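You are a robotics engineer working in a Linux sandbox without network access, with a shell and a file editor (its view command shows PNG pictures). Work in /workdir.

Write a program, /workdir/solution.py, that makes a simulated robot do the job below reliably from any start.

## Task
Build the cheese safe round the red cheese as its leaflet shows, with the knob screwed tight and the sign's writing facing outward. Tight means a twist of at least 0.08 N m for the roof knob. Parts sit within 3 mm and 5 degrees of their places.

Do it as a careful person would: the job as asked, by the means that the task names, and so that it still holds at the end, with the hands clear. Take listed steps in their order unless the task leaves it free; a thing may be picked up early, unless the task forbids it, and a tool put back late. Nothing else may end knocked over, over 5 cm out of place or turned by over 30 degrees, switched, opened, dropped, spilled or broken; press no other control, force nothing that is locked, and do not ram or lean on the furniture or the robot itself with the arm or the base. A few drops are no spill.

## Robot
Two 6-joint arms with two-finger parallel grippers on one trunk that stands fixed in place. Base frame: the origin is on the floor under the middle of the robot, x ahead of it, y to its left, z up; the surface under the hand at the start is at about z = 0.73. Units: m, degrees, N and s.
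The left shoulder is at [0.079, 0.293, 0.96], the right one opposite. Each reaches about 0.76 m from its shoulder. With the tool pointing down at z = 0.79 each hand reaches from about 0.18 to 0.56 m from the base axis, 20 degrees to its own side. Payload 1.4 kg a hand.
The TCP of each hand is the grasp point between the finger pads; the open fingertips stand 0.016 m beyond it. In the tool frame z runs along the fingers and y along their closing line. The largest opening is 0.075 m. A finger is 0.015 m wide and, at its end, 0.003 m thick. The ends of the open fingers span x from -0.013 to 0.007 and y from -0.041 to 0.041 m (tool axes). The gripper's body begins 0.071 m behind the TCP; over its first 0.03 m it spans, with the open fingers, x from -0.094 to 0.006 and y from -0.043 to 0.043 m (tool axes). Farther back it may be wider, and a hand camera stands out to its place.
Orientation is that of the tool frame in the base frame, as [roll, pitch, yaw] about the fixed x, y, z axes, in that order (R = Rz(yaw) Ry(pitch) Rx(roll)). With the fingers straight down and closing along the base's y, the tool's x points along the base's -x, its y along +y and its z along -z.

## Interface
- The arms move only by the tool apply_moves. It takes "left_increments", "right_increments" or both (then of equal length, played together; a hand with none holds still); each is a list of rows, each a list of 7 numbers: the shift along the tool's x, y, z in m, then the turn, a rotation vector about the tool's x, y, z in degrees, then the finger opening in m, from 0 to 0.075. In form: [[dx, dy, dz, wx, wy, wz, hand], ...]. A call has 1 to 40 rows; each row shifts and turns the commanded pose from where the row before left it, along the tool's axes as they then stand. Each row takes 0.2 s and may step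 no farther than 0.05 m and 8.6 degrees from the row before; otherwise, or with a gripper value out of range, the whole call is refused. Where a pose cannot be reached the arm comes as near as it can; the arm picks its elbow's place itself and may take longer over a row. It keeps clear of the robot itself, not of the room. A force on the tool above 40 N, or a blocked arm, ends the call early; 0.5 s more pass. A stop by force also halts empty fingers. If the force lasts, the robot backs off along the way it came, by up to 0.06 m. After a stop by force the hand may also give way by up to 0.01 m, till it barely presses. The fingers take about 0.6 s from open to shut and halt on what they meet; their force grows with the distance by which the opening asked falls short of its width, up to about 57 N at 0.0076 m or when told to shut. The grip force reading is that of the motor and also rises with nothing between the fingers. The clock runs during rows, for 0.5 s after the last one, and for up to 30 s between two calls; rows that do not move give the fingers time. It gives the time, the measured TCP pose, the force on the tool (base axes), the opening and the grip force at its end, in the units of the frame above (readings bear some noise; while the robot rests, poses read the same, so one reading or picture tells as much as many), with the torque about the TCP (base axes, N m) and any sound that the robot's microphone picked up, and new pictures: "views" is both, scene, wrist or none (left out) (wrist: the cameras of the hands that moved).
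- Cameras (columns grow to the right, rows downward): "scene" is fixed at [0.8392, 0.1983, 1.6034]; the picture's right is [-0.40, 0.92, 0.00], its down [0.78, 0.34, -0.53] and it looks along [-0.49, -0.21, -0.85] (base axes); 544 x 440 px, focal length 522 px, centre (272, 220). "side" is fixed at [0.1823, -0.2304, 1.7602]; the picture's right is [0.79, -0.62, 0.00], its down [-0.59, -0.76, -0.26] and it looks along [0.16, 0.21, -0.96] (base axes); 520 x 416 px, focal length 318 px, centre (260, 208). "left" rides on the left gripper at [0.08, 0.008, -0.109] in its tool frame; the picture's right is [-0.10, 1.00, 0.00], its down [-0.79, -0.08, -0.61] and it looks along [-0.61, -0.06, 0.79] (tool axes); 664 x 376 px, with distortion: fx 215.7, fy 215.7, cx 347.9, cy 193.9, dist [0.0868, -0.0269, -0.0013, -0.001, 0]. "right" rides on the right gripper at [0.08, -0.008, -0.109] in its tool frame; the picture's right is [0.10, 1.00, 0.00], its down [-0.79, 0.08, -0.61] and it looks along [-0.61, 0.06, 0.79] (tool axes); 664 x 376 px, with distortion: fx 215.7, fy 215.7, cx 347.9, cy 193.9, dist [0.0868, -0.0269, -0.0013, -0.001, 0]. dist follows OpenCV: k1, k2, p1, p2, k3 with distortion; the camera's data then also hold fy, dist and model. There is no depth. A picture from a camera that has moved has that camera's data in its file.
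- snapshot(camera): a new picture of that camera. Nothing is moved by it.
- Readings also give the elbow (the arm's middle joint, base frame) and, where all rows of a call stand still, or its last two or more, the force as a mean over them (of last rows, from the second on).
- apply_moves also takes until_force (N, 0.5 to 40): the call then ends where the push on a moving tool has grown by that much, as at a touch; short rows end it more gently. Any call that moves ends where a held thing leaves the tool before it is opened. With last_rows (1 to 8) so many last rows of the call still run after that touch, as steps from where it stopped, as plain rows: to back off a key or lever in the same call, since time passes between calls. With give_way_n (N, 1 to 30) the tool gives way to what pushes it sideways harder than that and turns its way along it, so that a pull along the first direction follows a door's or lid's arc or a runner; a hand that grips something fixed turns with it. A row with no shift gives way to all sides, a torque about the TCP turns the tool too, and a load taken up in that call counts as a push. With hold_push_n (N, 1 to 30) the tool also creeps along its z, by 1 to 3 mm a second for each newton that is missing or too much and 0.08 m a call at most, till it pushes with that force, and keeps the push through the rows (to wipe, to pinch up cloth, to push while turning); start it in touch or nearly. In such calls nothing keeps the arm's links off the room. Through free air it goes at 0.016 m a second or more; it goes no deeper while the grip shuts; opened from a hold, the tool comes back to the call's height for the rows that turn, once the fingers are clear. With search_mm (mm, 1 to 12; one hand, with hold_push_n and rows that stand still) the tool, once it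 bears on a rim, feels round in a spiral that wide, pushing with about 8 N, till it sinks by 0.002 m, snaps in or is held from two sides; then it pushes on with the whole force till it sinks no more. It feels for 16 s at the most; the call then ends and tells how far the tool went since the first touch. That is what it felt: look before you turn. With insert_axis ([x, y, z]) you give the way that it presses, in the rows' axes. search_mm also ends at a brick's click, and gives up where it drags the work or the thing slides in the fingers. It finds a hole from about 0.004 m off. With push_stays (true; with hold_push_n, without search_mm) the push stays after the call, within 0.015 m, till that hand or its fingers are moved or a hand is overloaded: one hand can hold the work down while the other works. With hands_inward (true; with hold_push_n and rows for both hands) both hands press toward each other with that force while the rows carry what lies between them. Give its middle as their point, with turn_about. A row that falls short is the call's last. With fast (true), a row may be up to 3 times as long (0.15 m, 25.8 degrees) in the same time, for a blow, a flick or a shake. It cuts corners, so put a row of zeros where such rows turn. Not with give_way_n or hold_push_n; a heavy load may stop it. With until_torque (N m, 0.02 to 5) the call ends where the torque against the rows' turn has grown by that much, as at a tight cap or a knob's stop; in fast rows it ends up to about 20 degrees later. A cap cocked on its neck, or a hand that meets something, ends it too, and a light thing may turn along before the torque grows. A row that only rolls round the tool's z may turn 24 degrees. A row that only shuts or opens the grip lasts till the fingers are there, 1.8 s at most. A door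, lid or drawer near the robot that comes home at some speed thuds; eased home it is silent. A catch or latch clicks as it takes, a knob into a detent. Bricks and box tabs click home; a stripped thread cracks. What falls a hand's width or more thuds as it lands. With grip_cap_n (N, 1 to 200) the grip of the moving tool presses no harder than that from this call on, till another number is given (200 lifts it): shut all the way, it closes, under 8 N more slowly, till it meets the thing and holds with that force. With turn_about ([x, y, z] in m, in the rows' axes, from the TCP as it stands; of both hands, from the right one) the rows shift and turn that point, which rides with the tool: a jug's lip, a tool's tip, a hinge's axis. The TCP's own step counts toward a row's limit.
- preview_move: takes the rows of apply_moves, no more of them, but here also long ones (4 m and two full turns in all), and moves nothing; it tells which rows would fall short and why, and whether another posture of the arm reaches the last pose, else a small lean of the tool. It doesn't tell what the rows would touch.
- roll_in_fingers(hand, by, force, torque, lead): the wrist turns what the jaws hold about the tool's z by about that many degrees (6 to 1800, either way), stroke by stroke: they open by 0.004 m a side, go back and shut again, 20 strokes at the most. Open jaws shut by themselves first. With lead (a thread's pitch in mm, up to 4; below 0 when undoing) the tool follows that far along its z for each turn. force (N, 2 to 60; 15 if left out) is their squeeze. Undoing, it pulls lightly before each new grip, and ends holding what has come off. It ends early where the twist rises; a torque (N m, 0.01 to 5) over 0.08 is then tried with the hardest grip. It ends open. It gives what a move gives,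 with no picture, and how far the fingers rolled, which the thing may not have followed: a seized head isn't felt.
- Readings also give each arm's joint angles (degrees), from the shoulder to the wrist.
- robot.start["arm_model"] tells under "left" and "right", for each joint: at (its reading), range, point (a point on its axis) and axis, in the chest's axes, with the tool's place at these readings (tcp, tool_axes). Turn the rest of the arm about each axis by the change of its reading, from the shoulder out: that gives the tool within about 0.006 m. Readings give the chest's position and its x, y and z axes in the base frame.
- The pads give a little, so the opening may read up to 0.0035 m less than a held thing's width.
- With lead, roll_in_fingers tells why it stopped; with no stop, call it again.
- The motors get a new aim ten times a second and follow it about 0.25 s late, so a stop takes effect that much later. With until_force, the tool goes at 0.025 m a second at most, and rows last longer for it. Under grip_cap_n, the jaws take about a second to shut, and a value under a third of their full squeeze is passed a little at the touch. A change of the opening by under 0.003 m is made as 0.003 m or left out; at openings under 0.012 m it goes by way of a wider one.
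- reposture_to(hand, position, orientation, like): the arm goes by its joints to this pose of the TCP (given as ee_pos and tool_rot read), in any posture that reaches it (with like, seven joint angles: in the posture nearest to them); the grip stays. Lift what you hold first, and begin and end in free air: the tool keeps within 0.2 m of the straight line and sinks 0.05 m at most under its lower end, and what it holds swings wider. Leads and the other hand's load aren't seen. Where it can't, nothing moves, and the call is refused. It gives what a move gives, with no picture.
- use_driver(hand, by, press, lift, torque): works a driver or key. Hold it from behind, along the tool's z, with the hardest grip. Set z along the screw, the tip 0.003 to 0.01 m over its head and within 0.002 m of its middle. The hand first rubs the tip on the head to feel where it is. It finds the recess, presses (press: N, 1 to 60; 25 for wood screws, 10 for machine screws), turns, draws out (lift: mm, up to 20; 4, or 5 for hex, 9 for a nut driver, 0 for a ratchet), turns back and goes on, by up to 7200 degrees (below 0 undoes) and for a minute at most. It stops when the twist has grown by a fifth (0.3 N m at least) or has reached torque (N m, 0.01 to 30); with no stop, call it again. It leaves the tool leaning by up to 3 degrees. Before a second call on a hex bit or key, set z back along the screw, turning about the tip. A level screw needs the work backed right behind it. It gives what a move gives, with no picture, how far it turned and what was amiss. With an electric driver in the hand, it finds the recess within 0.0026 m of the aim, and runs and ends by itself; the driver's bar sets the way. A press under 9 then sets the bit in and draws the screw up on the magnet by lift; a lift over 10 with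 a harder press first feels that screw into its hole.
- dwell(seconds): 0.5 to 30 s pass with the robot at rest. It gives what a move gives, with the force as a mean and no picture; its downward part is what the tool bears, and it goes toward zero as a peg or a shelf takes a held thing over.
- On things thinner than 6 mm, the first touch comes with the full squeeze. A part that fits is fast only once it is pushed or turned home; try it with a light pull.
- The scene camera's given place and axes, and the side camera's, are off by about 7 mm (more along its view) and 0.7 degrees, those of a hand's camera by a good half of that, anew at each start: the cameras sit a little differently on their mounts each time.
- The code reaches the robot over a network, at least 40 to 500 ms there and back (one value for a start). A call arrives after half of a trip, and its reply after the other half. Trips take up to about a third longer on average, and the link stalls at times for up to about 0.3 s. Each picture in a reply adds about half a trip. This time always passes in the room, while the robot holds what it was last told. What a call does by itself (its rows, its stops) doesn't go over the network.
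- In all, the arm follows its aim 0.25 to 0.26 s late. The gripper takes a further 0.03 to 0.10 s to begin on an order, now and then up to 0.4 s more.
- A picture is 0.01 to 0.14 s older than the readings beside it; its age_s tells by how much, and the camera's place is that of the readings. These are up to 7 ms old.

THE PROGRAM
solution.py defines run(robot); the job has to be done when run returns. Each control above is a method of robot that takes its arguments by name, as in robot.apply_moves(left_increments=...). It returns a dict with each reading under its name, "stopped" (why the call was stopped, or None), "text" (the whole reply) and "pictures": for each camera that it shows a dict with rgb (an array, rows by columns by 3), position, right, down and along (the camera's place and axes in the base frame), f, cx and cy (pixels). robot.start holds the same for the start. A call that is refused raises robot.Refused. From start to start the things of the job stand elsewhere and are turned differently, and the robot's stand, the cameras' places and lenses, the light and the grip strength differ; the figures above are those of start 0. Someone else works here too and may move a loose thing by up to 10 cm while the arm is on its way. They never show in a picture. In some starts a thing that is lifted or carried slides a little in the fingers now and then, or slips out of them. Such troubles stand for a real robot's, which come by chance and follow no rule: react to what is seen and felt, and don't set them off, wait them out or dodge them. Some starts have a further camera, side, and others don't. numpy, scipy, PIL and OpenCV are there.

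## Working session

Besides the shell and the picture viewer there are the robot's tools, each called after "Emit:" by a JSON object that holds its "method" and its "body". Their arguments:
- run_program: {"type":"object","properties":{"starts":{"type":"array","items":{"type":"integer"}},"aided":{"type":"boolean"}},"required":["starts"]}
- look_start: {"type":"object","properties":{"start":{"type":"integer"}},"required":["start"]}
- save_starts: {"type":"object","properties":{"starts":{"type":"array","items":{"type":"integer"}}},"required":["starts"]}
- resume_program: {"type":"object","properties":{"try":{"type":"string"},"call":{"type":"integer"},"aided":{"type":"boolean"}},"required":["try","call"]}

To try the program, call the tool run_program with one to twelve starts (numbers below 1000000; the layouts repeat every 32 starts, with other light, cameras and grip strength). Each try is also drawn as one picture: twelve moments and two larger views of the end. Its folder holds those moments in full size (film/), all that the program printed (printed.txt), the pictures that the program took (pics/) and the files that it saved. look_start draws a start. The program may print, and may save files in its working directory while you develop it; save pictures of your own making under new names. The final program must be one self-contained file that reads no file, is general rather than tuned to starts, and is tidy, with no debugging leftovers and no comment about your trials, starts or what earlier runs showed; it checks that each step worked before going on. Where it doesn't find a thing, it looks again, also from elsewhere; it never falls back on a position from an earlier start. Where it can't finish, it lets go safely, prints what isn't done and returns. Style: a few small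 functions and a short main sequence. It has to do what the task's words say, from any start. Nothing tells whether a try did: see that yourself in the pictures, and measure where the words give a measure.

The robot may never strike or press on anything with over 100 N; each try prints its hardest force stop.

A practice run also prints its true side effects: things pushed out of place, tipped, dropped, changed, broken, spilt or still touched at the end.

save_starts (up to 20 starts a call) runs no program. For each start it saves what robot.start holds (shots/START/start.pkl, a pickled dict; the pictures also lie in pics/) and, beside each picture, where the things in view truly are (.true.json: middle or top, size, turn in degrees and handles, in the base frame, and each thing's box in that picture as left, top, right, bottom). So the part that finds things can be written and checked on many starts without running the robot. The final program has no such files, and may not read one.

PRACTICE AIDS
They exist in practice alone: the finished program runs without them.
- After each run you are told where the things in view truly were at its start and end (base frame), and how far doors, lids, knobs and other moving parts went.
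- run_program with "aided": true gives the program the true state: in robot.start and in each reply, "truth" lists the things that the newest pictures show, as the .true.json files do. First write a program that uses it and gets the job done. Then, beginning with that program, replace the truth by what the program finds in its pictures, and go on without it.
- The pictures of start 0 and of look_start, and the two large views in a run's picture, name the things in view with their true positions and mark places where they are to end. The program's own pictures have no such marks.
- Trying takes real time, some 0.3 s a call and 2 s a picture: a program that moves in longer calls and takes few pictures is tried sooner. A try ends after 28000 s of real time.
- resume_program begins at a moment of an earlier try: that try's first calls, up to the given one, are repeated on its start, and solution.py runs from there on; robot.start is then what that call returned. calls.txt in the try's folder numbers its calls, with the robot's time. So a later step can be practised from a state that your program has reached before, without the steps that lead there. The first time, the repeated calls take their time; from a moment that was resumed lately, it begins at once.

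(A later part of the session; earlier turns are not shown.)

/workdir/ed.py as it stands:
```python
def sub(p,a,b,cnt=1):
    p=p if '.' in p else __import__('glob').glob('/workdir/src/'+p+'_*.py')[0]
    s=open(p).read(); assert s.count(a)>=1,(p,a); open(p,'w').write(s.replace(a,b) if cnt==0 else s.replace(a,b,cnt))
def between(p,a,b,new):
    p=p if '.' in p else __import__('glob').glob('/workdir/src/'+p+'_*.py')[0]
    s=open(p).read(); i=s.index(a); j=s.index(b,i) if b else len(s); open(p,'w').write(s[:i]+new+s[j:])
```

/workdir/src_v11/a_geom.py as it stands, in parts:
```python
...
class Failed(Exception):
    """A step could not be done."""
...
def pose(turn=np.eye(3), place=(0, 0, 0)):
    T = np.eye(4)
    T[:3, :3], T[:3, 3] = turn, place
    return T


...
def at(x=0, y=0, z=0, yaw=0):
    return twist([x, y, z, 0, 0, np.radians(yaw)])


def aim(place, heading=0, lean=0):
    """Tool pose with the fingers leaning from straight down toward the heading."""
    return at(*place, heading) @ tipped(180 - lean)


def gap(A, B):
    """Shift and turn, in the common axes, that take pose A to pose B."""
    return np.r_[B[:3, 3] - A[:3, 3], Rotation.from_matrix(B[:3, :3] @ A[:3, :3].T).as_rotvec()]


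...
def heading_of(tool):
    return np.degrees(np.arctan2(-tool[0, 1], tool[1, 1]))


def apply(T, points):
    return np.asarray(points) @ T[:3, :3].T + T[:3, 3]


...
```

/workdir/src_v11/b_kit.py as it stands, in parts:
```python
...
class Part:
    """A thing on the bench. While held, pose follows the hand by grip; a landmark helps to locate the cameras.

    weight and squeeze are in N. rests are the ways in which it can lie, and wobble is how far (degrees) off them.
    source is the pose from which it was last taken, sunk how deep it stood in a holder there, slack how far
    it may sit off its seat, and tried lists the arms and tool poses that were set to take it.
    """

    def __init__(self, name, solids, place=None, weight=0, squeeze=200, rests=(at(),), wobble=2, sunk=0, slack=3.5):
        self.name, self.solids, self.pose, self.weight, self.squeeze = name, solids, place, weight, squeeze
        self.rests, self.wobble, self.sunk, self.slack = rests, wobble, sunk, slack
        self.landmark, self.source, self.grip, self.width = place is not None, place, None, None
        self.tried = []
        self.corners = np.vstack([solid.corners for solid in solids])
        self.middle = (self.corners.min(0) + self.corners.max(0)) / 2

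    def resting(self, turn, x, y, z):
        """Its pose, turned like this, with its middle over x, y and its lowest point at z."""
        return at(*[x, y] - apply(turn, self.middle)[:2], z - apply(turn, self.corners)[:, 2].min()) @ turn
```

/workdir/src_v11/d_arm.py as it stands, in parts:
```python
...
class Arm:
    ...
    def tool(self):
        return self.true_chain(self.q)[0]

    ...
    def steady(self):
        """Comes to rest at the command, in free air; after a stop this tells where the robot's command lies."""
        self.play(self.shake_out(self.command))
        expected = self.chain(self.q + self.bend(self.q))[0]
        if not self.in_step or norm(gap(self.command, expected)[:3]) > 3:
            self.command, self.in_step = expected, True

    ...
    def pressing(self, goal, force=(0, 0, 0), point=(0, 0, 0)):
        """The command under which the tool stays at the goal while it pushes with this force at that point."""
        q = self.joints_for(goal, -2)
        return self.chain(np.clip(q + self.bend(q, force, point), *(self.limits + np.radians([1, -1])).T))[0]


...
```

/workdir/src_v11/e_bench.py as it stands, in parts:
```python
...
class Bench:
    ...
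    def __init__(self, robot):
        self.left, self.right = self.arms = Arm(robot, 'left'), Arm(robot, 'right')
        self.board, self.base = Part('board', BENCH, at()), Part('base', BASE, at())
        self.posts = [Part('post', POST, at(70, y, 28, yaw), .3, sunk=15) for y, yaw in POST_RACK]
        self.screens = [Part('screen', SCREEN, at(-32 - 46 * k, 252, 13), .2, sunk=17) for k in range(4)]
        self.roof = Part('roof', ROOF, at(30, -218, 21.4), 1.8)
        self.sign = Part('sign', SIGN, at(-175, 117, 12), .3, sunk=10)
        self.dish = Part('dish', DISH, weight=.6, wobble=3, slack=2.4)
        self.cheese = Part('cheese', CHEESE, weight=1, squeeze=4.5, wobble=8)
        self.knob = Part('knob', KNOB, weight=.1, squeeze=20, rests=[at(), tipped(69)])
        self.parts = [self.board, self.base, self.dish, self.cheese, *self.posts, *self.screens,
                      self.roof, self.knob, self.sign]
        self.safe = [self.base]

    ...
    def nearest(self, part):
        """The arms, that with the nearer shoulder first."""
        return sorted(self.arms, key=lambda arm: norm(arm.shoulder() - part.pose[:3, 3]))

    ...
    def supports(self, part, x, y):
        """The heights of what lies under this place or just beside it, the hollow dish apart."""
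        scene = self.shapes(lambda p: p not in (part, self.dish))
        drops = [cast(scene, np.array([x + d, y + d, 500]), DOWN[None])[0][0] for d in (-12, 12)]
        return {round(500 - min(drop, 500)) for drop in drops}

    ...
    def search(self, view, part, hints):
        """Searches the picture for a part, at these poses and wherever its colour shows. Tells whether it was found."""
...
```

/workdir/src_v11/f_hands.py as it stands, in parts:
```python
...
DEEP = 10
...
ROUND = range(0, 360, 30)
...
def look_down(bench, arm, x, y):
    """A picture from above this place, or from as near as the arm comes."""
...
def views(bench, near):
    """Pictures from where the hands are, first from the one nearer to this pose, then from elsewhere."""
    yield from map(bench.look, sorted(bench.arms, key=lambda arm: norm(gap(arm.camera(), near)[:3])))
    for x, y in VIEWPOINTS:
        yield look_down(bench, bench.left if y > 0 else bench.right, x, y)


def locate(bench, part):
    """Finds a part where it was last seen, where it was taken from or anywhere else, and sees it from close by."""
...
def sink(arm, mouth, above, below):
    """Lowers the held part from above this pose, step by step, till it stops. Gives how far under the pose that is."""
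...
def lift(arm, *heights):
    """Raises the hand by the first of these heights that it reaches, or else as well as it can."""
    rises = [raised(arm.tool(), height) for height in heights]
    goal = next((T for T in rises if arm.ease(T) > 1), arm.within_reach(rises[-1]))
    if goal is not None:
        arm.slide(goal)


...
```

```bash
cd /workdir && cat src/f_hands.py
```

```text
# ---------------------------------------------------------------- handling

SPIRAL = np.array([(np.cos(2.4 * k) * k ** .5, np.sin(2.4 * k) * k ** .5) for k in range(15)]) * 1.1
DEEP = 10
VIEWPOINTS = [(-190, -260), (-190, 130), (-190, -60), (-60, 190), (-60, -330), (-170, 300), (-40, -100), (-170, -400)]
ROUND = range(0, 360, 30)


def stand_by(bench, arm, *busy):
    """Puts the arm aside of the other hand and of these poses of it, where its camera sees the safe."""
    x, y = bench.base.pose[:2, 3]
    aside = max(225, *[arm.sign * (T[1, 3] - y) + 215 for T in (bench.other(arm).tool(), *busy)])
    goal = arm.within_reach(aim((x - 40, y + arm.sign * aside, 160), -30 * arm.sign, 35), 8)
    if goal is None or norm(gap(arm.tool(), goal)[:3]) > 35:
        bench.travel(arm, goal)
    if arm.opening:
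        arm.fingers(0)


def look_down(bench, arm, x, y):
    """A picture from above this place, or from as near as the arm comes."""
    goal = arm.within_reach(aim((x, y, 210), 0, 5), 8)
    if goal is not None:
        if norm(gap(bench.other(arm).tool(), goal)[:2]) < 220:
            stand_by(bench, bench.other(arm), goal)
        arm.opening = 75
        bench.travel(arm, goal)
    return bench.look(arm)


def views(bench, near):
    """Pictures from where the hands are, first from the one nearer to this pose, then from elsewhere."""
    yield from map(bench.look, sorted(bench.arms, key=lambda arm: norm(gap(arm.camera(), near)[:3])))
    for x, y in VIEWPOINTS:
        yield look_down(bench, bench.left if y > 0 else bench.right, x, y)


def locate(bench, part):
    """Finds a part where it was last seen, where it was taken from or anywhere else, and sees it from close by."""
    hints = [T for T in (part.pose, part.source) if T is not None]
    part.pose, part.landmark = None, False
    for view in views(bench, hints[0] if hints else at(y=-100)):
        if bench.search(view, part, hints) and norm(gap(view.camera, part.pose)[:3]) > 370:
            bench.search(look_down(bench, bench.nearest(part)[0], *part.pose[:2, 3]), part, [part.pose])
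        if part.pose is not None:
            return
    raise Failed('the %s is not found' % part.name)


def find_safe(bench):
    """Finds the safe again, wherever it may have been pushed."""
    shifts = sorted(((x, y) for x in range(-110, 111, 22) for y in range(-110, 111, 22)), key=norm)
    for part in bench.safe:
        part.landmark = False
    for view in views(bench, bench.base.pose):
        if any(bench.refit([view], bench.safe, flat(6, 4), .5, some, 200) for some in (shifts[:25], shifts[25:97])):
            break
    else:
        raise Failed('the base is not found')
    for part in bench.safe:
        part.landmark = True
    log('base', show(gap(at(), bench.base.pose)), truth('base'))


def best_grip(bench, arms, part, grips, seats, opening, rise, margin=2):
    """The arm (rather the first), the tool pose in the part's frame and the seat that are easiest and most clear."""
    known = {}

    def merit(arm, T, rise):
        key = arm.side, rise, (T.round(2) + 0).tobytes()
        if key not in known:
            ease = min(arm.ease(T), arm.ease(raised(T, rise)))
            room = bench.room(arm, T, opening, [part]) if ease > margin else -1
            lean = 180 - tilt(T)
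            known[key] = min(ease, 16, 4 * ease - 18) + 2 * min(room, 10) - .1 * lean if room > 1.5 else -99
        return known[key]

    def misses(arm, T):
        return sum(arm is other and norm(gap(tried, T) / spread(60, 20)) < 1 for other, tried in part.tried)
    best, least = None, -99
    for arm in arms:
        for grip in grips:
            here, penalty = merit(arm, part.pose @ grip, 40), 4 * misses(arm, part.pose @ grip)
            for seat in seats if here - penalty > least else ():
                there, turn = merit(arm, seat @ grip, rise), np.degrees(norm(gap(part.pose, seat)[3:]))
                both = min(here, there) + .01 * (here + there) - 1e-3 * turn - penalty
                if both > least and there > -99:
                    best, least = (arm, grip, seat), both
        least += 8 * (best is not None)
    log('grip', part.name, *(best[0].side, best[1][:3, 3].round(), 'lean %.0f' % (180 - tilt(best[1])), 'head %.0f %.0f' % tuple(np.degrees(np.arctan2(-(T @ best[1])[0, 1], (T @ best[1])[1, 1])) for T in (part.pose, best[2])), 'merit %.0f' % (least - 8 * (len(arms) - list(arms).index(best[0])))) if best else ())
    if best is None:
        raise Awkward('no way to hold the ' + part.name)
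    return best


def close_in(bench, arm, goal, within=1.2):
    """Brings the tool to the goal in free air, and checks it in a picture."""
    arm.slide(goal)
    arm.steady()
    view = bench.look(arm)
    if norm(gap(arm.tool(), goal)[:3]) > within:
        arm.correct(goal)
    return view


def pick(bench, arm, part, grip, width):
    """Grips the part, which is that wide, with the tool at this pose in its frame, and lifts it."""
    arm.opening = min(width + 20, 75)
    for _ in range(3):
        hover = raised(part.pose @ grip, 40)
        bench.travel(arm, hover)
        if not bench.sees(bench.look(arm), part):
            part.landmark = False
            raise Failed('the %s is not where it was' % part.name)
        log('hover', part.name, show(gap(hover, raised(part.pose @ grip, 40))), off(part))
        if norm(gap(hover, part.pose @ grip)[:2]) < 5:
            break
    close_in(bench, arm, part.pose @ grip)
    arm.fingers(0, grip_cap_n=part.squeeze)
    log('gripped', part.name, arm.width)
    if not max(width - 4, 1) < arm.width < width + 4:
        part.landmark = False
        raise Failed('the fingers missed the ' + part.name)
    bench.look(arm)
    arm.held, part.landmark, part.source, part.width = part, False, part.pose, arm.width
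    part.grip = inv(arm.tool()) @ part.pose
    arm.slide(raised(arm.aimed(), 35), pace=6)
    bench.follow([bench.look(arm)], arm)


def holding(arm, place, force=0):
    """The command that keeps the held part at this pose while it presses down with that force."""
    return arm.pressing(place @ inv(arm.held.grip), force * DOWN, place[:3, 3])


def sink(arm, mouth, above, below):
    """Lowers the held part from above this pose, step by step, till it stops. Gives how far under the pose that is."""
    aimed, height, step = raised(mouth, above), np.inf, 10
    top = holding(arm, aimed)
    way, drift = line(arm.command, top, 8) + arm.shake_out(top), np.zeros(2)
    while step > .1:
        start, aimed = aimed, at(*-drift, -step) @ aimed
        arm.play(way + [holding(arm, T) for T in line(start, aimed, 2.6 + step / 5)])
        miss, level = gap(mouth, arm.held.pose), aimed[2, 3] - mouth[2, 3]
        before, height = height, miss[2]
        log('   step', show(miss), 'level %.0f' % level)
        if before - height < .4 * step and height - level > 6:
            break
        way, drift = [], miss[:2].clip(-2.5, 2.5) * (height > 1.5)
        step = min(5 + max(-height - 4, 0) / 2, level + below)
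    log('sink', show(miss), 'level %.0f' % level, off(arm.held))
    return -height


def press(arm, place, stir=0):
    """Presses the held part toward this pose, stirring it by that much. Gives how far above the pose it stays."""
    low = raised(place, -3)
    end = holding(arm, low, 3)
    circle = [holding(arm, at(stir * np.cos(a), stir * np.sin(a)) @ low, 3) for a in np.arange(0, 7, 1.2) if stir]
    arm.play(line(arm.command, end, 4) + circle + [end])
    log('press', show(gap(place, arm.held.pose)))
    return arm.held.pose[2, 3] - place[2, 3]


def feel_rim(arm, mouth):
    """Sets the held part down beside its hole, which tells how far it reaches down from the fingers."""
    sunk = sink(arm, mouth @ at(x=-7), 22, 26)
    arm.held.pose = raised(arm.held.pose, sunk)
    arm.held.grip = inv(arm.tool()) @ arm.held.pose
    log('rim %.1f' % sunk)


def try_seat(arm, home, depth):
    """Lowers the held part toward its home, with a stir unless loose posts guide it. Gives how far above it stays."""
    short = depth - sink(arm, raised(home, depth), 15, depth + 16)
    if depth < POST_LENGTH:
        short += press(arm, raised(home, short), 3)
        if 0 < short < depth - 4:
            short = press(arm, home)
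    log('tried %.1f' % short, off(arm.held))
    return short


def set_down(arm, home):
    """Sets the held part down on a level place till it lands close to its home. Tells whether it did."""
    lead = np.zeros(2)
    for _ in range(5):
        sink(arm, at(*lead) @ home, 15, 7)
        miss = gap(home, arm.held.pose)[:2]
        log('tried %.1f' % norm(miss))
        if norm(miss) < .6 * arm.held.slack:
            return True
        lead -= miss / 3
    return False


def try_round(bench, arm, host, seat, depth, offsets):
    """Looks, feels for the rim and tries these offsets from the seat. Tells whether the held part went home."""
    arm.play(line(arm.command, holding(arm, raised(host.pose @ seat, depth + 22)), 8))
    arm.steady()
    pictures, seen = bench.watch(arm)
    bench.follow(pictures, arm)
    if not seen and host is bench.base:
        raise Failed('the base is not where it was')
    if not depth:
        return set_down(arm, host.pose @ seat)
    if depth >= DEEP:
        feel_rim(arm, raised(host.pose @ seat, depth))
    for x, y in offsets:
        short = try_seat(arm, host.pose @ at(x, y) @ seat, depth)
        if depth < DEEP and short > 3:
            bench.follow([bench.look(arm)], arm)
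            short = gap(host.pose @ seat, arm.held.pose)[2]
            log('tried %.1f' % short, 'seen')
        if short < min(3, depth - 3):
            return True
        if short < depth - 6:
            break
    return False


def insert(bench, arm, host, seat, depth):
    """Puts the held part down into its seat, which is given in the host's frame and that deep."""
    bench.travel(arm, raised(host.pose @ seat, depth + 23) @ inv(arm.held.grip))
    for offsets in np.split(SPIRAL, 3) * 2:
        with suppress(Stopped):
            if try_round(bench, arm, host, seat, depth, offsets):
                arm.play(line(arm.command, holding(arm, arm.held.pose, 1), 10))
                return
    raise Failed('the %s does not go in' % arm.held.name)


def lift(arm, *heights):
    """Raises the hand by the first of these heights that it reaches, or else as well as it can."""
    rises = [raised(arm.tool(), height) for height in heights]
    goal = next((T for T in rises if arm.ease(T) > 1), arm.within_reach(rises[-1]))
    if goal is not None:
        arm.slide(goal)


def let_go(arm):
    """Opens the fingers and lifts the hand off."""
    arm.held = None
    arm.fingers(min(arm.width + 21, 75))
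    lift(arm, 45, 35)


def check_seated(bench, arm, part, seat, depth):
    """Makes sure by pictures that the part is at its seat; it then counts as a piece of the safe."""
    pictures, _ = bench.watch(arm)
    doubt = spread(.6, .4) if depth >= DEEP else spread([1.5, 1.5, 3 if depth else .5], 1.5)
    for some in (pictures, *zip(pictures)):
        part.pose = bench.base.pose @ seat
        fit = bench.refit(some, [part], doubt, .3 if depth >= DEEP else .4)
        log('settled', part.name, fit and fit.match, show(gap(bench.base.pose @ seat, part.pose)), off(part))
        if fit:
            break
    rise = apply(part.pose - bench.base.pose @ seat, part.corners)[:, 2]
    part.landmark = fit is not None and abs(rise).max() < 3 and norm(fit.twist[3:]) < np.radians(4.5)
    if not part.landmark or norm(fit.twist[:2]) > part.slack:
        raise Failed('the %s is not seated' % part.name)
    bench.safe.append(part)


def install(bench, part, arms, grips, width, seats, depth=0, host=None, margin=2):
    """Takes the part to the easiest of the seats, which are that deep and given in the frame of the base or host."""
    host = host or bench.base
    if not part.landmark:
        locate(bench, part)
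    homes = [host.pose @ seat for seat in seats]
    arm, grip, home = best_grip(bench, arms, part, grips, homes, min(width + 20, 75), depth + 23, margin)
    seat = inv(host.pose) @ home
    part.tried.append((arm, part.pose @ grip))
    stand_by(bench, bench.other(arm), part.pose @ grip, home @ grip)
    pick(bench, arm, part, grip, width)
    insert(bench, arm, host, seat, depth)
    let_go(arm)
    if host is bench.base:
        check_seated(bench, arm, part, seat, depth)
    else:
        locate(bench, part)


def free_hands(bench):
    """After a mishap: puts back what a hand still holds, and lifts the hands off."""
    for arm in bench.arms:
        if arm.held:
            with suppress(Failed):
                arm.fingers(0)
                lift(arm, 20)
                arm.steady()
                insert(bench, arm, bench.board, arm.held.source, arm.held.sunk)
        with suppress(Failed):
            let_go(arm)
            arm.steady()
```

```bash
cd /workdir && cat src/g_steps.py src/h_main.py
```

```text
# ---------------------------------------------------------------- the steps

STIFF = .18  # N m; well over the thread's own drag and the twist that counts as tight
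STROKES = 30


def survey(bench):
    """Finds the board with both cameras, then the loose parts."""
    for arm in bench.arms:
        for x, y, z in ((-140, 170, 230), (-170, 120, 280), (-90, 200, 260), (-180, 220, 200)):
            arm.move(aim((x, 30 + y * arm.sign, z), -15 * arm.sign, 15))
            if bench.find_board(arm):
                break
        else:
            raise Failed('the board is not found')
    for part in (bench.cheese, bench.dish, bench.knob):
        locate(bench, part)


def fit_dish(bench):
    grips = [at(yaw=yaw) @ aim((0, 36 * side, 11), 0, lean) @ at(z=-16)
             for lean, side, yaw in product(range(5, 41, 10), (-1, 1), ROUND)]
    install(bench, bench.dish, bench.arms[::-1], grips, 4, [at(z=BASE_TOP, yaw=yaw) for yaw in ROUND], 5)


def fit_cheese(bench):
    """Aims between the middles of the ring and of the dish, which has some play in it; at first most closely."""
    bench.cheese.slack = 1.5 + .12 * len(bench.cheese.tried)
    x, y = apply(inv(bench.base.pose), bench.dish.pose[:3, 3])[:2].clip(-2, 2) / 2
    grips = [aim((0, 0, 32), heading, lean) @ at(z=-6) for lean in range(-10, 41, 10) for heading in ROUND]
    install(bench, bench.cheese, bench.arms[::-1], grips, 55, [at(x, y, BASE_TOP + 4, yaw) for yaw in ROUND])


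def drag(bench):
    """The shift of the base that lets the left arm reach all round it, and leaves room for the hand at its front."""
    arm, way = bench.left, unit(np.array([-.64, .77, 0]))
    origin = arm.board_place() - arm.pivots[0]
    far = origin + apply(bench.base.pose, [PITCH, -PITCH, 0])
    most = max((90 if origin[0] > 450 else 45) - bench.base.pose[:3, 3] @ way, 0)
    enough = (s for s in np.arange(0, most, 5) if norm((far + s * way)[:2]) < 550 or far[0] + s * way[0] < 450)
    return next(enough, most) * way


def knob_grips():
    return [aim((0, 0, 21.5), heading, lean) @ at(z=-9) for lean in range(-40, 61, 10) for heading in ROUND]


def park_knob(bench):
    """Stands the knob upright where both arms reach it."""
    knob = bench.knob
    seats = [at(x, y, BOARD_TOP, yaw) for x in (-130, -170) for y in (-120, -160) for yaw in ROUND]
    install(bench, knob, bench.nearest(knob), knob_grips(), 31, seats, host=bench.board)


def make_room(bench):
    x, y = apply(inv(at(*drag(bench)) @ bench.base.pose), bench.knob.pose[:3, 3])[:2]
    if tilt(bench.knob.pose) > 20 or max(-x - 20, abs(y)) < 125:
        park_knob(bench)


def pull(arm, hook, shift):
    """Sinks the fingertip into a socket, pulls and lets go. Gives how far the socket came along."""
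    way, tip = unit(shift), [0, 0, 14]
    for push in (1, 2, 3, 4):
        arm.play(line(arm.command, arm.pressing(hook, push * DOWN + (push - 1) * way, apply(hook, tip)), 4))
        log('hooked', push, gap(hook, arm.tool())[:3])
        if gap(hook, arm.tool())[2] < 2:
            break
    else:
        raise Failed('the fingertip does not go into the socket')
    force = 8 * way + max(push, 1.5) * DOWN
    pulls = [arm.pressing(T, force, apply(T, tip)) for T in [hook] + line(hook, at(*shift) @ hook, 5)]
    arm.play(line(arm.command, pulls[0], 4) + pulls[1:])
    moved = at(*(apply(arm.tool(), tip) - apply(hook, tip) - 3 * way)[:2])
    log('moved', moved[:2, 3])
    arm.play(line(arm.command, arm.pressing(moved @ hook), 8))
    arm.slide(raised(arm.aimed(), 30))
    return moved


def draw_base(bench):
    """Draws the base toward the left arm by a fingertip in a socket."""
    arm, base, shift = bench.left, bench.base, drag(bench)
    log('drag', shift)
    if norm(shift) < 15:
        return
    stand_by(bench, bench.right)
    arm.opening = 0
    hooks = [aim((-PITCH, PITCH, BASE_TOP - 6), heading, lean) @ at(1, 0, -16)
             for lean, heading in product(range(5, 40, 5), (-45, -20))]
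    hook = base.pose @ best_grip(bench, [arm], base, hooks, [at(*shift) @ base.pose], 0, 25)[1]
    bench.travel(arm, raised(hook, 22))
    close_in(bench, arm, raised(hook, 18))
    moved = pull(arm, hook, shift)
    for part in bench.safe:
        part.pose = moved @ part.pose
    bench.travel(arm, arm.within_reach(base.pose @ aim((0, 30, 150), -30, 15), 8))
    find_safe(bench)
    bench.refit([bench.look(arm)], [bench.dish], flat(1.5, .1))
    log('dish at', (inv(base.pose) @ bench.dish.pose)[:2, 3], off(bench.dish))
    if norm(drag(bench)) > 25:
        raise Failed('the base did not come along')


def fit_post(bench, k):
    a, b = CORNERS[k]
    seat = at(PITCH * a, PITCH * b, BASE_TOP, np.degrees(np.arctan2(b, a)) + 135)
    grips = [aim((0, 0, z), heading, lean) for z, lean, heading in product((74, 82), range(10, 76, 5), ROUND[::3])]
    install(bench, bench.posts[k], bench.arms, grips, 23, [seat], TENON)


def fit_screen(bench, k):
    seats = [at(yaw=(0, -90, 90, 180)[k]) @ at(PITCH, 0, BASE_TOP, yaw) for yaw in (0, 180)]
    grips = [aim((0, -side * shift, 88), 90 * side, lean)
             for shift, lean, side in product((0, 18, -18), range(10, 71, 5), (-1, 1))]
    install(bench, bench.screens[k], bench.arms, grips, 6, seats, POST_LENGTH)


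def fit_roof(bench):
    grips = [aim((0, 0, 20.5), heading, lean) @ at(z=-11) for lean in range(5, 51, 5) for heading in (20, 40, 0)]
    install(bench, bench.roof, bench.arms[::-1], grips, 3.5, [at(z=POST_TOP)], 6.5)


def fit_knob(bench):
    seats = [at(z=POST_TOP + 18, yaw=yaw) for yaw in ROUND]
    try:
        install(bench, bench.knob, bench.nearest(bench.knob), knob_grips(), 31, seats, 7, margin=6)
    except Awkward:
        park_knob(bench)
        install(bench, bench.knob, bench.nearest(bench.knob), knob_grips(), 31, seats, 7)


def sweep(bench, hub):
    """The arm, the lean and the widest run of headings, clockwise, at which a hand reaches this place."""
    best = None, 0, []
    for lean in range(15, 46, 5):
        for arm in bench.arms:
            run = [h for h in range(126, -127, -7) if arm.ease(aim(hub, h, lean)) > 8]
            run = max(np.split(run, np.flatnonzero(np.diff(run) < -7) + 1), key=len)
            if len(run) > len(best[2]) + 1:
                best = arm, lean, run
    return best


def swing(arm, hub, heading, lean):
    """Swings the open hand round the knob to this heading."""
    now = heading_of(arm.tool())
    headings = np.linspace(now, heading, int(abs(heading - now) / 7.5) + 2)[1:]
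    arm.play([arm.pressing(aim(hub, h, lean)) for h in headings])


def stroke(bench, arm, hub, run, lean, look):
    """Grips the knob and turns it through this run of headings. Tells whether a rising twist ended the turn."""
    start = aim(hub, run[0], lean)
    swing(arm, hub, run[0], lean)
    arm.steady()
    if look:
        bench.look(arm)
    if norm(gap(arm.tool(), start)[:3]) > 2:
        arm.correct(start)
    arm.fingers(0, grip_cap_n=25)
    if abs(arm.width - 31) > 3:
        raise Failed('the fingers missed the knob')
    for headings in np.array_split(run, len(run) // 6 or 1):
        arm.play([arm.pressing(aim(hub, h, lean), 2 * DOWN, hub) for h in headings])
        stiff = arm.reply[arm.side + '_moment'][2] > STIFF
        log('twist', arm.reply[arm.side + '_moment'][2], arm.width)
        if stiff:
            break
    arm.play(line(arm.command, arm.pressing(aim(hub, headings[-1], lean)), 8))
    arm.fingers(52)
    return stiff


def knob_height(bench, arm):
    """How far the knob's foot is above the roof's underside, by the cameras of both hands."""
    arm.steady()
    for view in (bench.look(arm), bench.look(bench.other(arm))):
        bench.refit([view], bench.safe, flat(1, 1))
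        bench.refit([view], [bench.knob], spread([.1, .1, 1.5], .1))
    log('stroke knob', (inv(bench.roof.pose) @ bench.knob.pose)[:3, 3], off(bench.knob), show(gap(at(), bench.base.pose)))
    return (inv(bench.roof.pose) @ bench.knob.pose)[2, 3]


def screw_knob(bench):
    """Turns the knob, stroke by stroke, till it is down on the roof and the twist has risen twice running."""
    height, tight = knob_height(bench, bench.left), False
    hub = apply(bench.roof.pose, [0, 0, 23 + height])
    arm, lean, run = sweep(bench, hub)
    log('grip sweep', arm.side, lean, run[0], run[-1])
    bench.knob.landmark, arm.opening = False, 52
    stand_by(bench, bench.other(arm))
    over = aim(hub, run[len(run) // 2], lean)
    bench.travel(arm, arm.within_reach(raised(over, 35)))
    close_in(bench, arm, over)
    for k in range(STROKES):
        stiff = stroke(bench, arm, hub, run, lean, k % 4 == 0)
        if stiff or k % 4 == 3:
            height = knob_height(bench, arm)
            hub = apply(bench.roof.pose, [0, 0, 23 + height])
        tight = stiff and height < 14 and stroke(bench, arm, hub, run[:5], lean, False)
        if tight:
            break
    swing(arm, hub, run[len(run) // 2], lean)
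    let_go(arm)
    if not tight:
        raise Failed('the knob does not come tight')


def fit_sign(bench):
    """Holds the sign by its edges, so that its writing keeps facing the robot; if need be by way of a free rack."""
    sign, seats = bench.sign, [at(-89, 0, 18)]
    edges = [aim((0, 0, 37), 0, lean) @ at(z=-8) for lean in range(45, 66, 5)]
    try:
        install(bench, sign, bench.arms, edges, 51, seats, 16, margin=6)
    except Awkward:
        faces = [aim((0, 0, 38), heading, lean) for lean in range(5, 71, 5) for heading in (-90, 90)]
        install(bench, sign, bench.arms, faces, 4, [at(-32, 252, 13)], 17, bench.board)
        sign.sunk = 17
        install(bench, sign, bench.arms, edges, 51, seats, 16)


def read_sign(bench):
    """Makes sure that pale writing shows on the sign's outward face."""
    spots = apply(bench.sign.pose, np.mgrid[-3:-2, -20:21, 19:41].reshape(3, -1).T)
    for view in views(bench, bench.sign.pose):
        eye, pixels = view.camera[:3, 3], view.pixels(spots)
        seen = view.shows(pixels) & (cast(bench.all_but(), eye, unit(spots - eye))[0] > norm(spots - eye, axis=1))
        light = sample(view.rgb, pixels[None])[0, seen].sum(1)
        log('read', seen.mean(), seen.any() and np.percentile(light, 92) / np.percentile(light, 30))
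        if seen.mean() > .6 and np.percentile(light, 92) > 2 * np.percentile(light, 30):
            return
    raise Failed("the sign's writing is not seen")


def clear_hands(bench):
    for arm in bench.arms:
        with suppress(Failed):
            arm.opening = 75
            bench.travel(arm, arm.within_reach(aim((-140, 30 + 230 * arm.sign, 240), -15 * arm.sign, 15)))


STEPS = [('looking round', survey), ('dish', fit_dish), ('making room', make_room),
         ('drawing the base near', draw_base), ('cheese', fit_cheese),
         *[('post %d' % (k + 1), fit_post, k) for k in range(4)],
         *[('screen %d' % (k + 1), fit_screen, k) for k in range(4)],
         ('roof', fit_roof), ('knob', fit_knob), ('screwing', screw_knob), ('sign', fit_sign),
         ('writing outward', read_sign)]


def attempt(bench, step, *details):
    """Does a step; after a mishap it frees the hands, looks for the safe and tries again. Tells whether it worked."""
    for tries in range(8):
        try:
            if tries and step is not survey:
                find_safe(bench)
            step(bench, *details)
            return True
        except Failed as trouble:
            print('Trouble: %s.' % trouble)
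            log('trouble', trouble)
            free_hands(bench)
    return False


def run(robot):
    bench = Bench(robot)
    for k, (name, step, *details) in enumerate(STEPS):
        if not attempt(bench, step, *details):
            print('Not done: %s.' % ', '.join(name for name, *_ in STEPS[k:]))
            break
    clear_hands(bench)
```

```bash
cd /workdir && cat src/dev.py build.sh ed.py plan.py dr.sh sm.sh
```

```text
# ======== development harness ========
import time as _time, pickle as _pickle, os as _os
np.set_printoptions(precision=2, suppress=True, linewidth=200)
_LOG = open('dev.log', 'w'); _N = [0]; _T0 = _time.time(); _CALL = [0]; TRUTH = {}
def log(*a):
    print('[%d]' % _CALL[0], *a, file=_LOG); _LOG.flush()
def show(x): return np.r_[x[:3], np.degrees(x[3:])]
_fit_init = Fit.__init__
def _weights(view, shapes, others):
    E = Edges(view, shapes, others, 3)
    return E.pixels.astype(np.float32), nearest_edges(*E.scan(4), np.zeros(len(E.points)), 1)[1].astype(np.float32)
def _fit(self, views, tracked, others, frame, doubt, *a, **k):
    _fit_init(self, views, tracked, others, frame, doubt, *a, **k)
    import sys
    view = views[0]
    who = sys._getframe(1).f_code.co_name
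    fr = sys._getframe(1)
    if who == '<listcomp>': fr = sys._getframe(2); who = fr.f_code.co_name
    p = fr.f_locals.get('part') or (fr.f_locals.get('parts') or [None])[0]; who += ':' + p.name if p is not None else ''
    if who.startswith('follow'): _FOL.append('%.2f/%d' % (self.match, self.count))
    if who.startswith(('follow', 'search')) or len(fr.f_locals.get('shifts', ())) > 1: return
    log('   fit', getattr(view, 'n', -1), who, 'm %.2f n %d' % (self.match, self.count), show(self.twist))
    if hasattr(view, 'n') and DRAW:
        try:
            view.marks.append((who, *_weights(view, [(s, self.move @ T) for s, T in tracked], others)))
            _pickle.dump(view.marks, open('m%03d.pkl' % view.n, 'wb'))
        except Exception as e: pass
Fit.__init__ = _fit
_FOL = []
DRAW = True; _TR = []
_picture = Arm.picture; _B = []
Arm.force = property(lambda a: np.array(a.reply[a.side + '_contact_force']))
def _pic(arm):
    self = _B[-1]; view = _picture(arm); _N[0] += 1; view.n = _N[0]; view.marks = []
    if DRAW:
        cv2.imwrite('p%03d.png' % view.n, view.rgb[..., ::-1].astype(np.uint8))
        _pickle.dump(dict(lens=dict(f=view.f, dist=view.lens, cx=view.centre[0] + .4, cy=view.centre[1] + .4), side=arm.side, camera=view.camera, parts=[(p.name, p.pose, p.landmark, p.grip) for p in self.parts], hands=[(a.width, a.tool()) for a in self.arms], errors=arm.errors, doubt=arm.doubt, q=arm.q), open('s%03d.pkl' % view.n, 'wb'))
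    log('picture', view.n, arm.side); _TR.append((view.n, [(t['name'], np.array(t['centre']) * 1000 - TRUTH.get('o', 0), t.get('yaw'), t.get('tilt')) for t in TRUTH.get('now', []) if 'centre' in t]))
    return view
Arm.picture = _pic
class _Robot:
    def __init__(s, r): s._r = r; s.start = r.start; s.Refused = r.Refused; s.note(r.start)
    def note(s, r):
        if 'truth' in r:
            TRUTH['now'] = r['truth']
            for t in r['truth']:
                if t['name'] in ('roof knob', 'cheese dish', 'waxed cheese truckle'): TRUTH[t['name']] = t
            for t in r['truth']:
                if 'board' in t['name'] and 'o' not in TRUTH: TRUTH['o'] = np.array(t['centre']) * [1000, 1000, 0] + [45, -12, 730]
    def __getattr__(s, name):
        f = getattr(s._r, name)
        def g(**k):
            r = f(**k); _CALL[0] += 1; s.note(r)
            if name != 'snapshot' and 'text' in r:
                extra = [l for l in r['text'].split('\n') if not l.startswith(('time_s', 'left_', 'right_', 'chest', 'left joints allow', 'right joints allow', 'pictures', 'truth'))]
                if extra or r.get('stopped'): log('   !!', name, r.get('stopped'), [e for e in extra if e != r.get('stopped')])
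            return r
        return g
def truth(name):
    return [(np.round(np.array(t['centre']) * 1000 - TRUTH.get('o', 0)).tolist(), t['yaw'], t['tilt']) for t in TRUTH.get('now', []) + [TRUTH[k] for k in ('roof knob', 'cheese dish', 'waxed cheese truckle') if k in TRUTH] if {'cheese': 'truckle', 'roof': 'safe roof'}.get(name, name) in t['name']]
_play = Arm.play
def _p(self, commands, **o):
    try: _play(self, commands, **o)
    except Stopped: log('   !! stopped at', self.tool()[:3, 3], 'F', self.force); raise
    log(self.side, len(commands), 'rows', o or '', 'tool', self.tool()[:3, 3], 'lag', (self.reading - self.command)[:3, 3], 'F', self.force, 'w %.1f' % self.width, 't', self.reply['time_s'])
    _REC.append((self.side, self.q, self.settle(self.chain, self.command, self.q), self.force, self.reply[self.side + '_moment'], _CALL[0], self.errors, self.width, self.reply[self.side + '_grip_force']))
_REC = []
Arm.play = _p
_follow = Bench.follow
def _fol(self, views, arm):
    part = arm.held; before = part.pose; _FOL.clear(); m = _follow(self, views, arm)
    log('   follow', views[0].n, part.name, 'm %.2f' % m, show(gap(before, part.pose)), off(part), *_FOL)
    for view in views: mark(self, view, part)
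    return m
Bench.follow = _fol
def mark(self, view, part):
    if not DRAW: return
    try:
        view.marks.append((part.name, *_weights(view, [(part.solids, part.pose)], self.all_but(part)))); _pickle.dump(view.marks, open('m%03d.pkl' % view.n, 'wb'))
    except Exception: pass
def off(part):
    c = np.vstack([s.corners for s in part.solids]); c = apply(part.pose, (c.min(0) + c.max(0)) / 2)
    t = truth(part.name)
    if not t: return ''
    t = min(t, key=lambda t: norm(t[0] - c))
    return 'true-believed %s yaw %s tilt %s' % ((t[0] - c).round(1), t[1], t[2])
def _run(robot):
    import sys, types
    m = types.ModuleType('<run_path>'); m.__dict__.update(globals()); sys.modules['<run_path>'] = m
    first, last = OPT.get('first'), OPT.get('last')
    if OPT.get('resume'):
        bench, o, _CALL[0] = _pickle.load(open(OPT['resume'], 'rb')); TRUTH['o'] = o; TRUTH['fixed'] = True
        bench.robot = robot
        for a in bench.arms: a.robot = robot; a.in_step = getattr(a, 'in_step', True)
        for p, f in zip(bench.parts, Bench(_Start(OPT['resume'])).parts): p.__dict__.update({k: v for k, v in f.__dict__.items() if k not in ('pose', 'landmark', 'grip', 'width', 'source') or k not in p.__dict__})
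    else: bench = Bench(robot)
    _B.append(bench)
    for name, step, *details in OPT.get('steps') or STEPS:
        if first and name != first: continue
        first = None
        log('=====', name, 'call', _CALL[0], 'real %.0f' % (_time.time() - _T0))
        bench.robot = bench.left.robot = bench.right.robot = None
        _pickle.dump((bench, TRUTH.get('o'), _CALL[0]), open('ck_%s.pkl' % name.replace(' ', '_'), 'wb'))
        bench.robot = bench.left.robot = bench.right.robot = robot
        if name == last: break
        if not attempt(bench, step, *details): log('Failed', name); break
    if not last: log('===== clear'); clear_hands(bench)
def run(robot):
    try: _run(_Robot(robot))
    except Exception:
        import traceback; log(traceback.format_exc()); print(traceback.format_exc()[-600:])
    _pickle.dump(_REC, open('rec.pkl', 'wb')); _pickle.dump(_TR, open('truth.pkl', 'wb'))
    log('===== end real %.0f s cpu %.0f' % (_time.time() - _T0, _time.process_time()))

class _Start:
    def __init__(s, _): s.start = _pickle.load(open('/workdir/shots/0/start.pkl', 'rb'))
#!/bin/bash
# usage: build.sh [experiment file | final]
cd /workdir
if [ "$1" = final ]; then cat src/[a-h]_*.py | grep -v '^ *log(' > solution.py
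else cat src/[a-h]_*.py $1 src/dev.py > solution.py; fi
python3 -m py_compile solution.py && wc -l solution.py
def sub(p,a,b,cnt=1):
    p=p if '.' in p else __import__('glob').glob('/workdir/src/'+p+'_*.py')[0]
    s=open(p).read(); assert s.count(a)>=1,(p,a); open(p,'w').write(s.replace(a,b) if cnt==0 else s.replace(a,b,cnt))
def between(p,a,b,new):
    p=p if '.' in p else __import__('glob').glob('/workdir/src/'+p+'_*.py')[0]
    s=open(p).read(); i=s.index(a); j=s.index(b,i) if b else len(s); open(p,'w').write(s[:i]+new+s[j:])
# plan-only test: plan.py layouts errsamples
import os,sys,json,time
from lib import *
import lib
G=lib.__dict__; OUT=[]
def log(*a):
    if a[0]=='grip': OUT.append((a[1][:2]+':'+(a[2][0]+'^'*int(a[3][2]==82)+a[4][5:]+'m'+a[6][6:] if len(a)>2 else 'X')) if 'sweep' not in a[0] else '')
    if a[0]=='grip sweep': OUT.append('sw:%s%d'%(a[1][0],a[3]-a[4]))
G['log']=log
ERR=pickle.load(open('errs.pkl','rb'))
def set_errors(b,o,i):
    row=ERR[i%len(ERR)]
    for a in b.arms:
        if i<len(ERR): T,e=row[a.side]; e=e.copy()
        else:
            T,e=row[b.other(a).side]; M=np.diag([1,-1,1,1]); T=M@T@M; e=e.copy(); e[10:12]*=-1
        e[:6]=0; e[12:18]=0; a.errors=e; a.board=at(*o)@T; a.site=at(*o)
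def truth_of(k):
    tr={}
    for f in glob.glob('shots/%d/pics/*.true.json'%k):
        for t in json.load(open(f))['things']: tr[t['name']]=t
    return tr,np.array(tr['green work board']['centre'])*[1000,1000,0]+[45,-12,730]
def install(bench,part,arms,grips,width,seats,depth=0,host=None,margin=2):
    host=host or bench.base
    plan=G['best_grip'](bench,arms,part,grips,[host.pose@s for s in seats],min(width+20,75),depth+23,margin)
    part.pose=plan[2]
    if host is bench.base: bench.safe.append(part)
def draw(b):
    s=drag(b); OUT.append('D%d'%norm(s))
    if norm(s)>=15:
        for p in b.safe: p.pose=at(*s)@p.pose
def screw(b):
    arm,lean,run=sweep(b,apply(b.roof.pose,[0,0,38])); log('grip sweep',arm.side,lean,run[0],run[-1]); b.knob.pose=raised(b.knob.pose,-6)
if __name__=='__main__':
  G['install']=install
  for k in eval(sys.argv[1]):
    for i in eval(sys.argv[2]):
        b=Bench(FakeRobot(pickle.load(open('shots/%d/start.pkl'%k,'rb')))); tr,o=truth_of(k); set_errors(b,o,i); OUT.clear(); t0=time.time()
        for p,n in((b.knob,'roof knob'),(b.dish,'cheese dish'),(b.cheese,'waxed cheese truckle')):
            t=tr[n]; c=np.array(t['centre'])*1000-o
            turn=at(yaw=180 if p.name=='knob' else -90 if c[0]>-200 else -135)@tipped(t['tilt']) if t['tilt'] else at()
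            p.pose=at(*c)@turn@at(*-p.middle)
        for name,step,*d in STEPS[1:]:
            try: {'screwing':screw,'drawing the base near':draw}.get(name,step)(b,*d)
            except Failed as e: OUT.append('FAILED '+name)
        print(k,i,*OUT,'%.0fs'%(time.time()-t0),flush=True)
#!/bin/bash
export OMP_NUM_THREADS=1
python3 /workdir/dry.py "$@" 2>&1 | cut -c1-200 | sed 's/[0-9]\{8,\}//; s/grip \(.\)[a-z]* \(.\)[a-z]* \[[^m]*merit /\1\2/; s/grip sweep//' | tr '\n' ' ' | sed 's/start/\nstart/g; s/  */ /g'; echo
#!/bin/bash
# sm.sh run : one line per step
d=$(ls -d /workdir/runs/$1 /workdir/runs/$1* 2>/dev/null | head -1)
python3 - $d <<'P'
import sys,re
out='';hops=0
def r(s): return re.sub(r' +',' ',re.sub(r'(\.\d)\d+',r'\1',s)).replace('true-believed','tb').replace('[ ','[')
for l in open(sys.argv[1]+'/dev.log'):
    m=re.match(r'\[(\d+)\] (.*)',l)
    if not m: continue
    c,t=m[1],m[2].strip()
    if t.startswith('hop '): hops+=1; continue
    if hops and t.startswith(('pressed','settled','trouble','=====')): out+=' h%d'%hops; hops=0
    if t.startswith('rim '): out+=' R'+t[4:]; continue
    if t.startswith('tried '): out+=' '+'%.0f'%float(t.split()[1]); continue
    if t.startswith('twist '): out+=' %.0f'%(100*float(t.split()[1])); continue
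    if t.startswith('====='): out+='\n%s@%s'%(t[6:].split(' call')[0],c)
    elif t.startswith('pressed'): out+=' p%s'%r(t).split('[')[1].split()[2]
    elif t.startswith('settled'):
        v=r(t); g=v.split('[')[1].split(']')[0].split(); out+=' s%s(%s)'%(v.split()[2],' '.join(g[:3]))+(' tb'+v.split('tb ')[1].split(' yaw')[0]+'t'+v.split()[-1] if 'tb ' in v else '')
    elif t.startswith('trouble'): out+=' !!@%s %s;'%(c,t[8:60])
    elif t.startswith('stroke stop'): out+=' STOP'+r(t)[11:45]
    elif t.startswith('stroke knob'): out+=' k'+r(t).split('[')[1].split(']')[0].split()[2]
    elif t.startswith('stroke'): out+=' '+r(t).split('[')[2].split(']')[0].split()[-1].replace('0.','.')
    elif t.startswith('travel') and 'spare 0.0' not in t: out+=' T'+t.split()[3]
    elif t.startswith('follow') and abs(float(r(t).split('[')[1].split()[2]))>2.5: out+=' F%s:%s'%(t.split()[1],r(t).split('[')[1].split()[2])
print(out[1:])
P
```

```bash
cd /workdir && export OMP_NUM_THREADS=1 && python3 - <<'E'
from ed import *
between('b','    weight and squeeze are in N.','        self.corners = np.vstack','''    weight and squeeze are in N. rests are the ways in which it can lie, and wobble is how far (degrees) off them.
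    source is the pose from which it was last taken, sunk how deep it stood in a holder there, goal where it was
    to go, slack how far it may sit off its seat, and beside the shift from the seat that puts it on the rim.
    tried lists the arms and tool poses that were set to take it.
    """

    def __init__(self, name, solids, place=None, weight=0, squeeze=200, rests=(at(),), wobble=2, sunk=0, slack=3.5,
                 beside=(-7, 0)):
        self.name, self.solids, self.pose, self.weight, self.squeeze = name, solids, place, weight, squeeze
        self.rests, self.wobble, self.sunk, self.slack, self.beside = rests, wobble, sunk, slack, beside
        self.landmark, self.source, self.goal, self.grip, self.width = place is not None, place, None, None, None
        self.tried = []
''')
sub('e',"at(-175, 117, 12), .3, sunk=10)","at(-175, 117, 12), .3, sunk=10, beside=(0, 7))")
sub('f',"sink(arm, mouth @ at(x=-7), 22, 26)","sink(arm, mouth @ at(*arm.held.beside), 22, 26)")
sub('f',"""    if depth >= DEEP:
        feel_rim""","""    if depth >= DEEP and host is bench.base:
        feel_rim""")
between('f','def locate(','def find_safe','''def locate(bench, part):
    """Finds a part where it was last seen, taken from or taken to, or anywhere else, and sees it from close by."""
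    last, hints = part.pose, [T for T in (part.pose, part.source, part.goal) if T is not None]
    if last is not None:
        x, y, _ = apply(last, part.middle)
        hints += [part.resting(pose(last[:3, :3]), x, y, z) for z in bench.supports(part, x, y)]
    part.pose, part.landmark = None, False
    for view in views(bench, hints[0] if hints else at(y=-100)):
        if bench.search(view, part, hints) and norm(gap(view.camera, part.pose)[:3]) > 370:
            bench.search(look_down(bench, bench.nearest(part)[0], *part.pose[:2, 3]), part, [part.pose])
        if part.pose is not None:
            return
    part.pose = last
    raise Failed('the %s is not found' % part.name)


''')
sub('f',"    seat = inv(host.pose) @ home\n","    seat, part.goal = inv(host.pose) @ home, home\n")
sub('f',"""                lift(arm, 20)
                arm.steady()
                insert""","""                with suppress(Stopped):
                    lift(arm, 20)
                arm.steady()
                insert""")
sub('g',"arm.pressing(aim(hub, headings[-1], lean)), 8))","arm.pressing(aim(hub, heading_of(arm.tool()), lean)), 8))")
sub('g',"for lean in range(5, 71, 5) for heading in (-90, 90)","for lean in range(20, 71, 5) for heading in (-90, 90)")
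sub('g',"for lean in range(-10, 41, 10) for heading in ROUND]","for lean in range(10, 41, 10) for heading in ROUND]")
E
cat lib.py | head -40; cat dry.py | head -60; ./build.sh o.py; cat o.py
```

```text
import glob,pickle
exec(''.join(open(f).read() for f in sorted(glob.glob('/workdir/src/[a-h]_*.py'))))
np.set_printoptions(precision=2, suppress=True, linewidth=200)
def show(x): return np.r_[x[:3], np.degrees(x[3:])]
class FakeRobot:
    def __init__(s,st): s.start=st
def load(run,n):
    """bench, arm, view as they were when picture n of a run was taken"""
    import re
    run=sorted(glob.glob("/workdir/runs/"+run+"*"),key=len)[0]
    k=int(re.search(r'start(\d+)',run).group(1))
    st=pickle.load(open('/workdir/shots/%d/start.pkl'%(k%32),'rb')); s=pickle.load(open(run+'/s%03d.pkl'%n,'rb'))
    b=Bench(FakeRobot(st)); arm=b.left if s['side']=='left' else b.right
    for p,(name,T,l,g) in zip(b.parts,s['parts']): p.pose,p.landmark,p.grip=T,l,g
    arm.errors,arm.doubt,arm.q=s['errors'],s['doubt'],s['q']
    for a,(w,T) in zip(b.arms,s['hands']):
        a.width=w
        if a is not arm: a.shape=lambda w=w,T=T:(hand_shape(round(w,1)),T)
    pic=dict(s.get('lens') or st['pictures'][arm.side]); pic['rgb']=cv2.imread(run+'/p%03d.png'%n)[...,::-1]
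    return b,arm,View(pic,s['camera'])
# dry run: ideal robot, no pictures.  dry.py start [start ...]
import os,sys,json,time,traceback
from lib import *
import lib
G=lib.__dict__
V=[False]
def log(*a):
    if V[0] or str(a[0]).startswith(('grip','drag','park')) and a[0]!='gripped' or a[0]=='travel' and a[2]!='spare 0.0': print('  ',*a)
G['log']=log; G['truth']=lambda n:''
def _st(arm,A,q):
    try: return arm.settle(arm.chain,A,q)
    except Failed: return None
class Fake:
    Refused=RuntimeError
    def __init__(s,k):
        s.start=pickle.load(open('shots/%d/start.pkl'%k,'rb')); s.state=dict(s.start); s.t=0; s.pics=0; s.shut={}
    def apply_moves(s,**o):
        for arm in s.b.arms:
            rows=o.get(arm.side+'_increments')
            if not rows: continue
            assert len(rows)<=40
            for r in rows:
                assert norm(r[:3])<=.05 and norm(r[3:6])<=8.6 and 0<=r[6]<=.075,r
            s.t+=.2*len(rows)+.8
            q=arm.q; A=arm.command
            for r in rows:
                A=A@twist(np.r_[np.array(r[:3])*1000,np.radians(r[3:6])]); q=_st(arm,A,q) if q is not None else None
            T=A
            if q is None: q=arm.joints_for(inv(arm.board@twist(arm.errors[:6]))@T,-10)
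            d=arm.side+'_'
            w=rows[-1][6]
            if w==0:
                f=sys._getframe()
                while f and 'width' not in f.f_locals: f=f.f_back
                w=s.state[d+'grip_width'] if arm.held else f.f_locals['width']/1000 if f else .031 if o.get('grip_cap_n')==25 else 0
            s.state.update({d+'moment':[0,0,0],d+'ee_pos':T[:3,3]/1000,d+'tool_rot':Rotation.from_matrix(T[:3,:3]).as_euler('xyz',degrees=True),d+'joint angles':np.degrees(np.insert(q,2,0)),d+'grip_width':w})
        return dict(s.state,stopped=None,text='')
class F: match=1; count=999; twist=np.zeros(6); move=np.eye(4); doubt=np.eye(6)*1e-4
class Vw: located=True
def look(b,arm,view=None):
    b.robot.pics+=1; v=Vw(); v.camera=arm.camera(); return v
Bench.look=look; Bench.refit=lambda *a,**k:F(); Bench.follow=lambda *a:1; Bench.find_board=lambda *a:True
if 'dry_patch' in sys.modules or glob.glob('dry_patch.py'): exec(open('dry_patch.py').read())
for k in sys.argv[1:]:
    if k=='-v': V[0]=True; continue
    k=int(k); r=Fake(k); b=r.b=Bench(r); b.robot=r
    tr={}
    for f in glob.glob('shots/%d/pics/*.true.json'%k):
        d=json.load(open(f))
        for t in d['things']: tr[t['name']]=t
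    o=np.array(tr['green work board']['centre'])*[1000,1000,0]+[45,-12,730]
    for a in b.arms: a.board=a.site=at(*o+eval(os.environ.get('OFF','[0,0,0]')))
    if os.environ.get('ERR'):
        import plan; G['log']=log; plan.set_errors(b,o,int(os.environ['ERR']))
    for p in b.parts: p.weight=0
    r.truth={n:(np.array(t['centre'])*1000-o,t) for n,t in tr.items()}
    print('start',k,o); t0=time.time()
    for name,step,*d in STEPS[:-1]+[('clear',clear_hands)]:
        if V[0]: print('==',name)
        try: step(b,*d)
1610 solution.py

OPT = dict()
```

```bash
cd /workdir && export OMP_NUM_THREADS=1 && (time python3 plan.py '[0,1,3,5,13,16,21,24,28]' '[0,7]' > /tmp/p1.txt &  python3 plan.py '[0,1,3,5,13,16,21,24,28]' '[3,12]' > /tmp/p2.txt; wait); cat /tmp/p1.txt /tmp/p2.txt | cut -c1-220
```

```text
Traceback (most recent call last):
  File "<string>", line 615, in play
AttributeError: 'FakeRobot' object has no attribute 'apply_moves'

During handling of the above exception, another exception occurred:

Traceback (most recent call last):
  File "/workdir/plan.py", line 44, in <module>
    try: {'screwing':screw,'drawing the base near':draw}.get(name,step)(b,*d)
         ~~~~~~~~~~~~~~~~~~~~~~~~~~~~~~~~~~~~~~~~~~~~~~~~~~~~~~~~~~~~~~^^^^^^
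  File "<string>", line 1445, in read_sign
  File "<string>", line 950, in views
  File "<string>", line 734, in look
  File "<string>", line 591, in picture
  File "<string>", line 616, in play
AttributeError: 'FakeRobot' object has no attribute 'Refused'

real	0m30.901s
user	0m30.685s
sys	0m0.048s
Traceback (most recent call last):
  File "<string>", line 615, in play
AttributeError: 'FakeRobot' object has no attribute 'apply_moves'

During handling of the above exception, another exception occurred:

Traceback (most recent call last):
  File "/workdir/plan.py", line 44, in <module>
    try: {'screwing':screw,'drawing the base near':draw}.get(name,step)(b,*d)
         ~~~~~~~~~~~~~~~~~~~~~~~~~~~~~~~~~~~~~~~~~~~~~~~~~~~~~~~~~~~~~~^^^^^^
  File "<string>", line 1445, in read_sign
  File "<string>", line 950, in views
  File "<string>", line 734, in look
  File "<string>", line 591, in picture
  File "<string>", line 616, in play
AttributeError: 'FakeRobot' object has no attribute 'Refused'
```

```bash
cd /workdir && export OMP_NUM_THREADS=1 && sed -i 's/STEPS\[1:\]/STEPS[1:-1]/' plan.py && (time python3 plan.py '[0,1,3,5,13,16,21,24,28]' '[0,7]' > /tmp/p1.txt &  python3 plan.py '[0,1,3,5,13,16,21,24,28]' '[3,12]' > /tmp/p2.txt; wait); cat /tmp/p1.txt /tmp/p2.txt | sort -n | cut -c1-220
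```

```text
Still running in the background as job /tmp/bash_jobs.1000/68f930b06101 (pid 13060).
```

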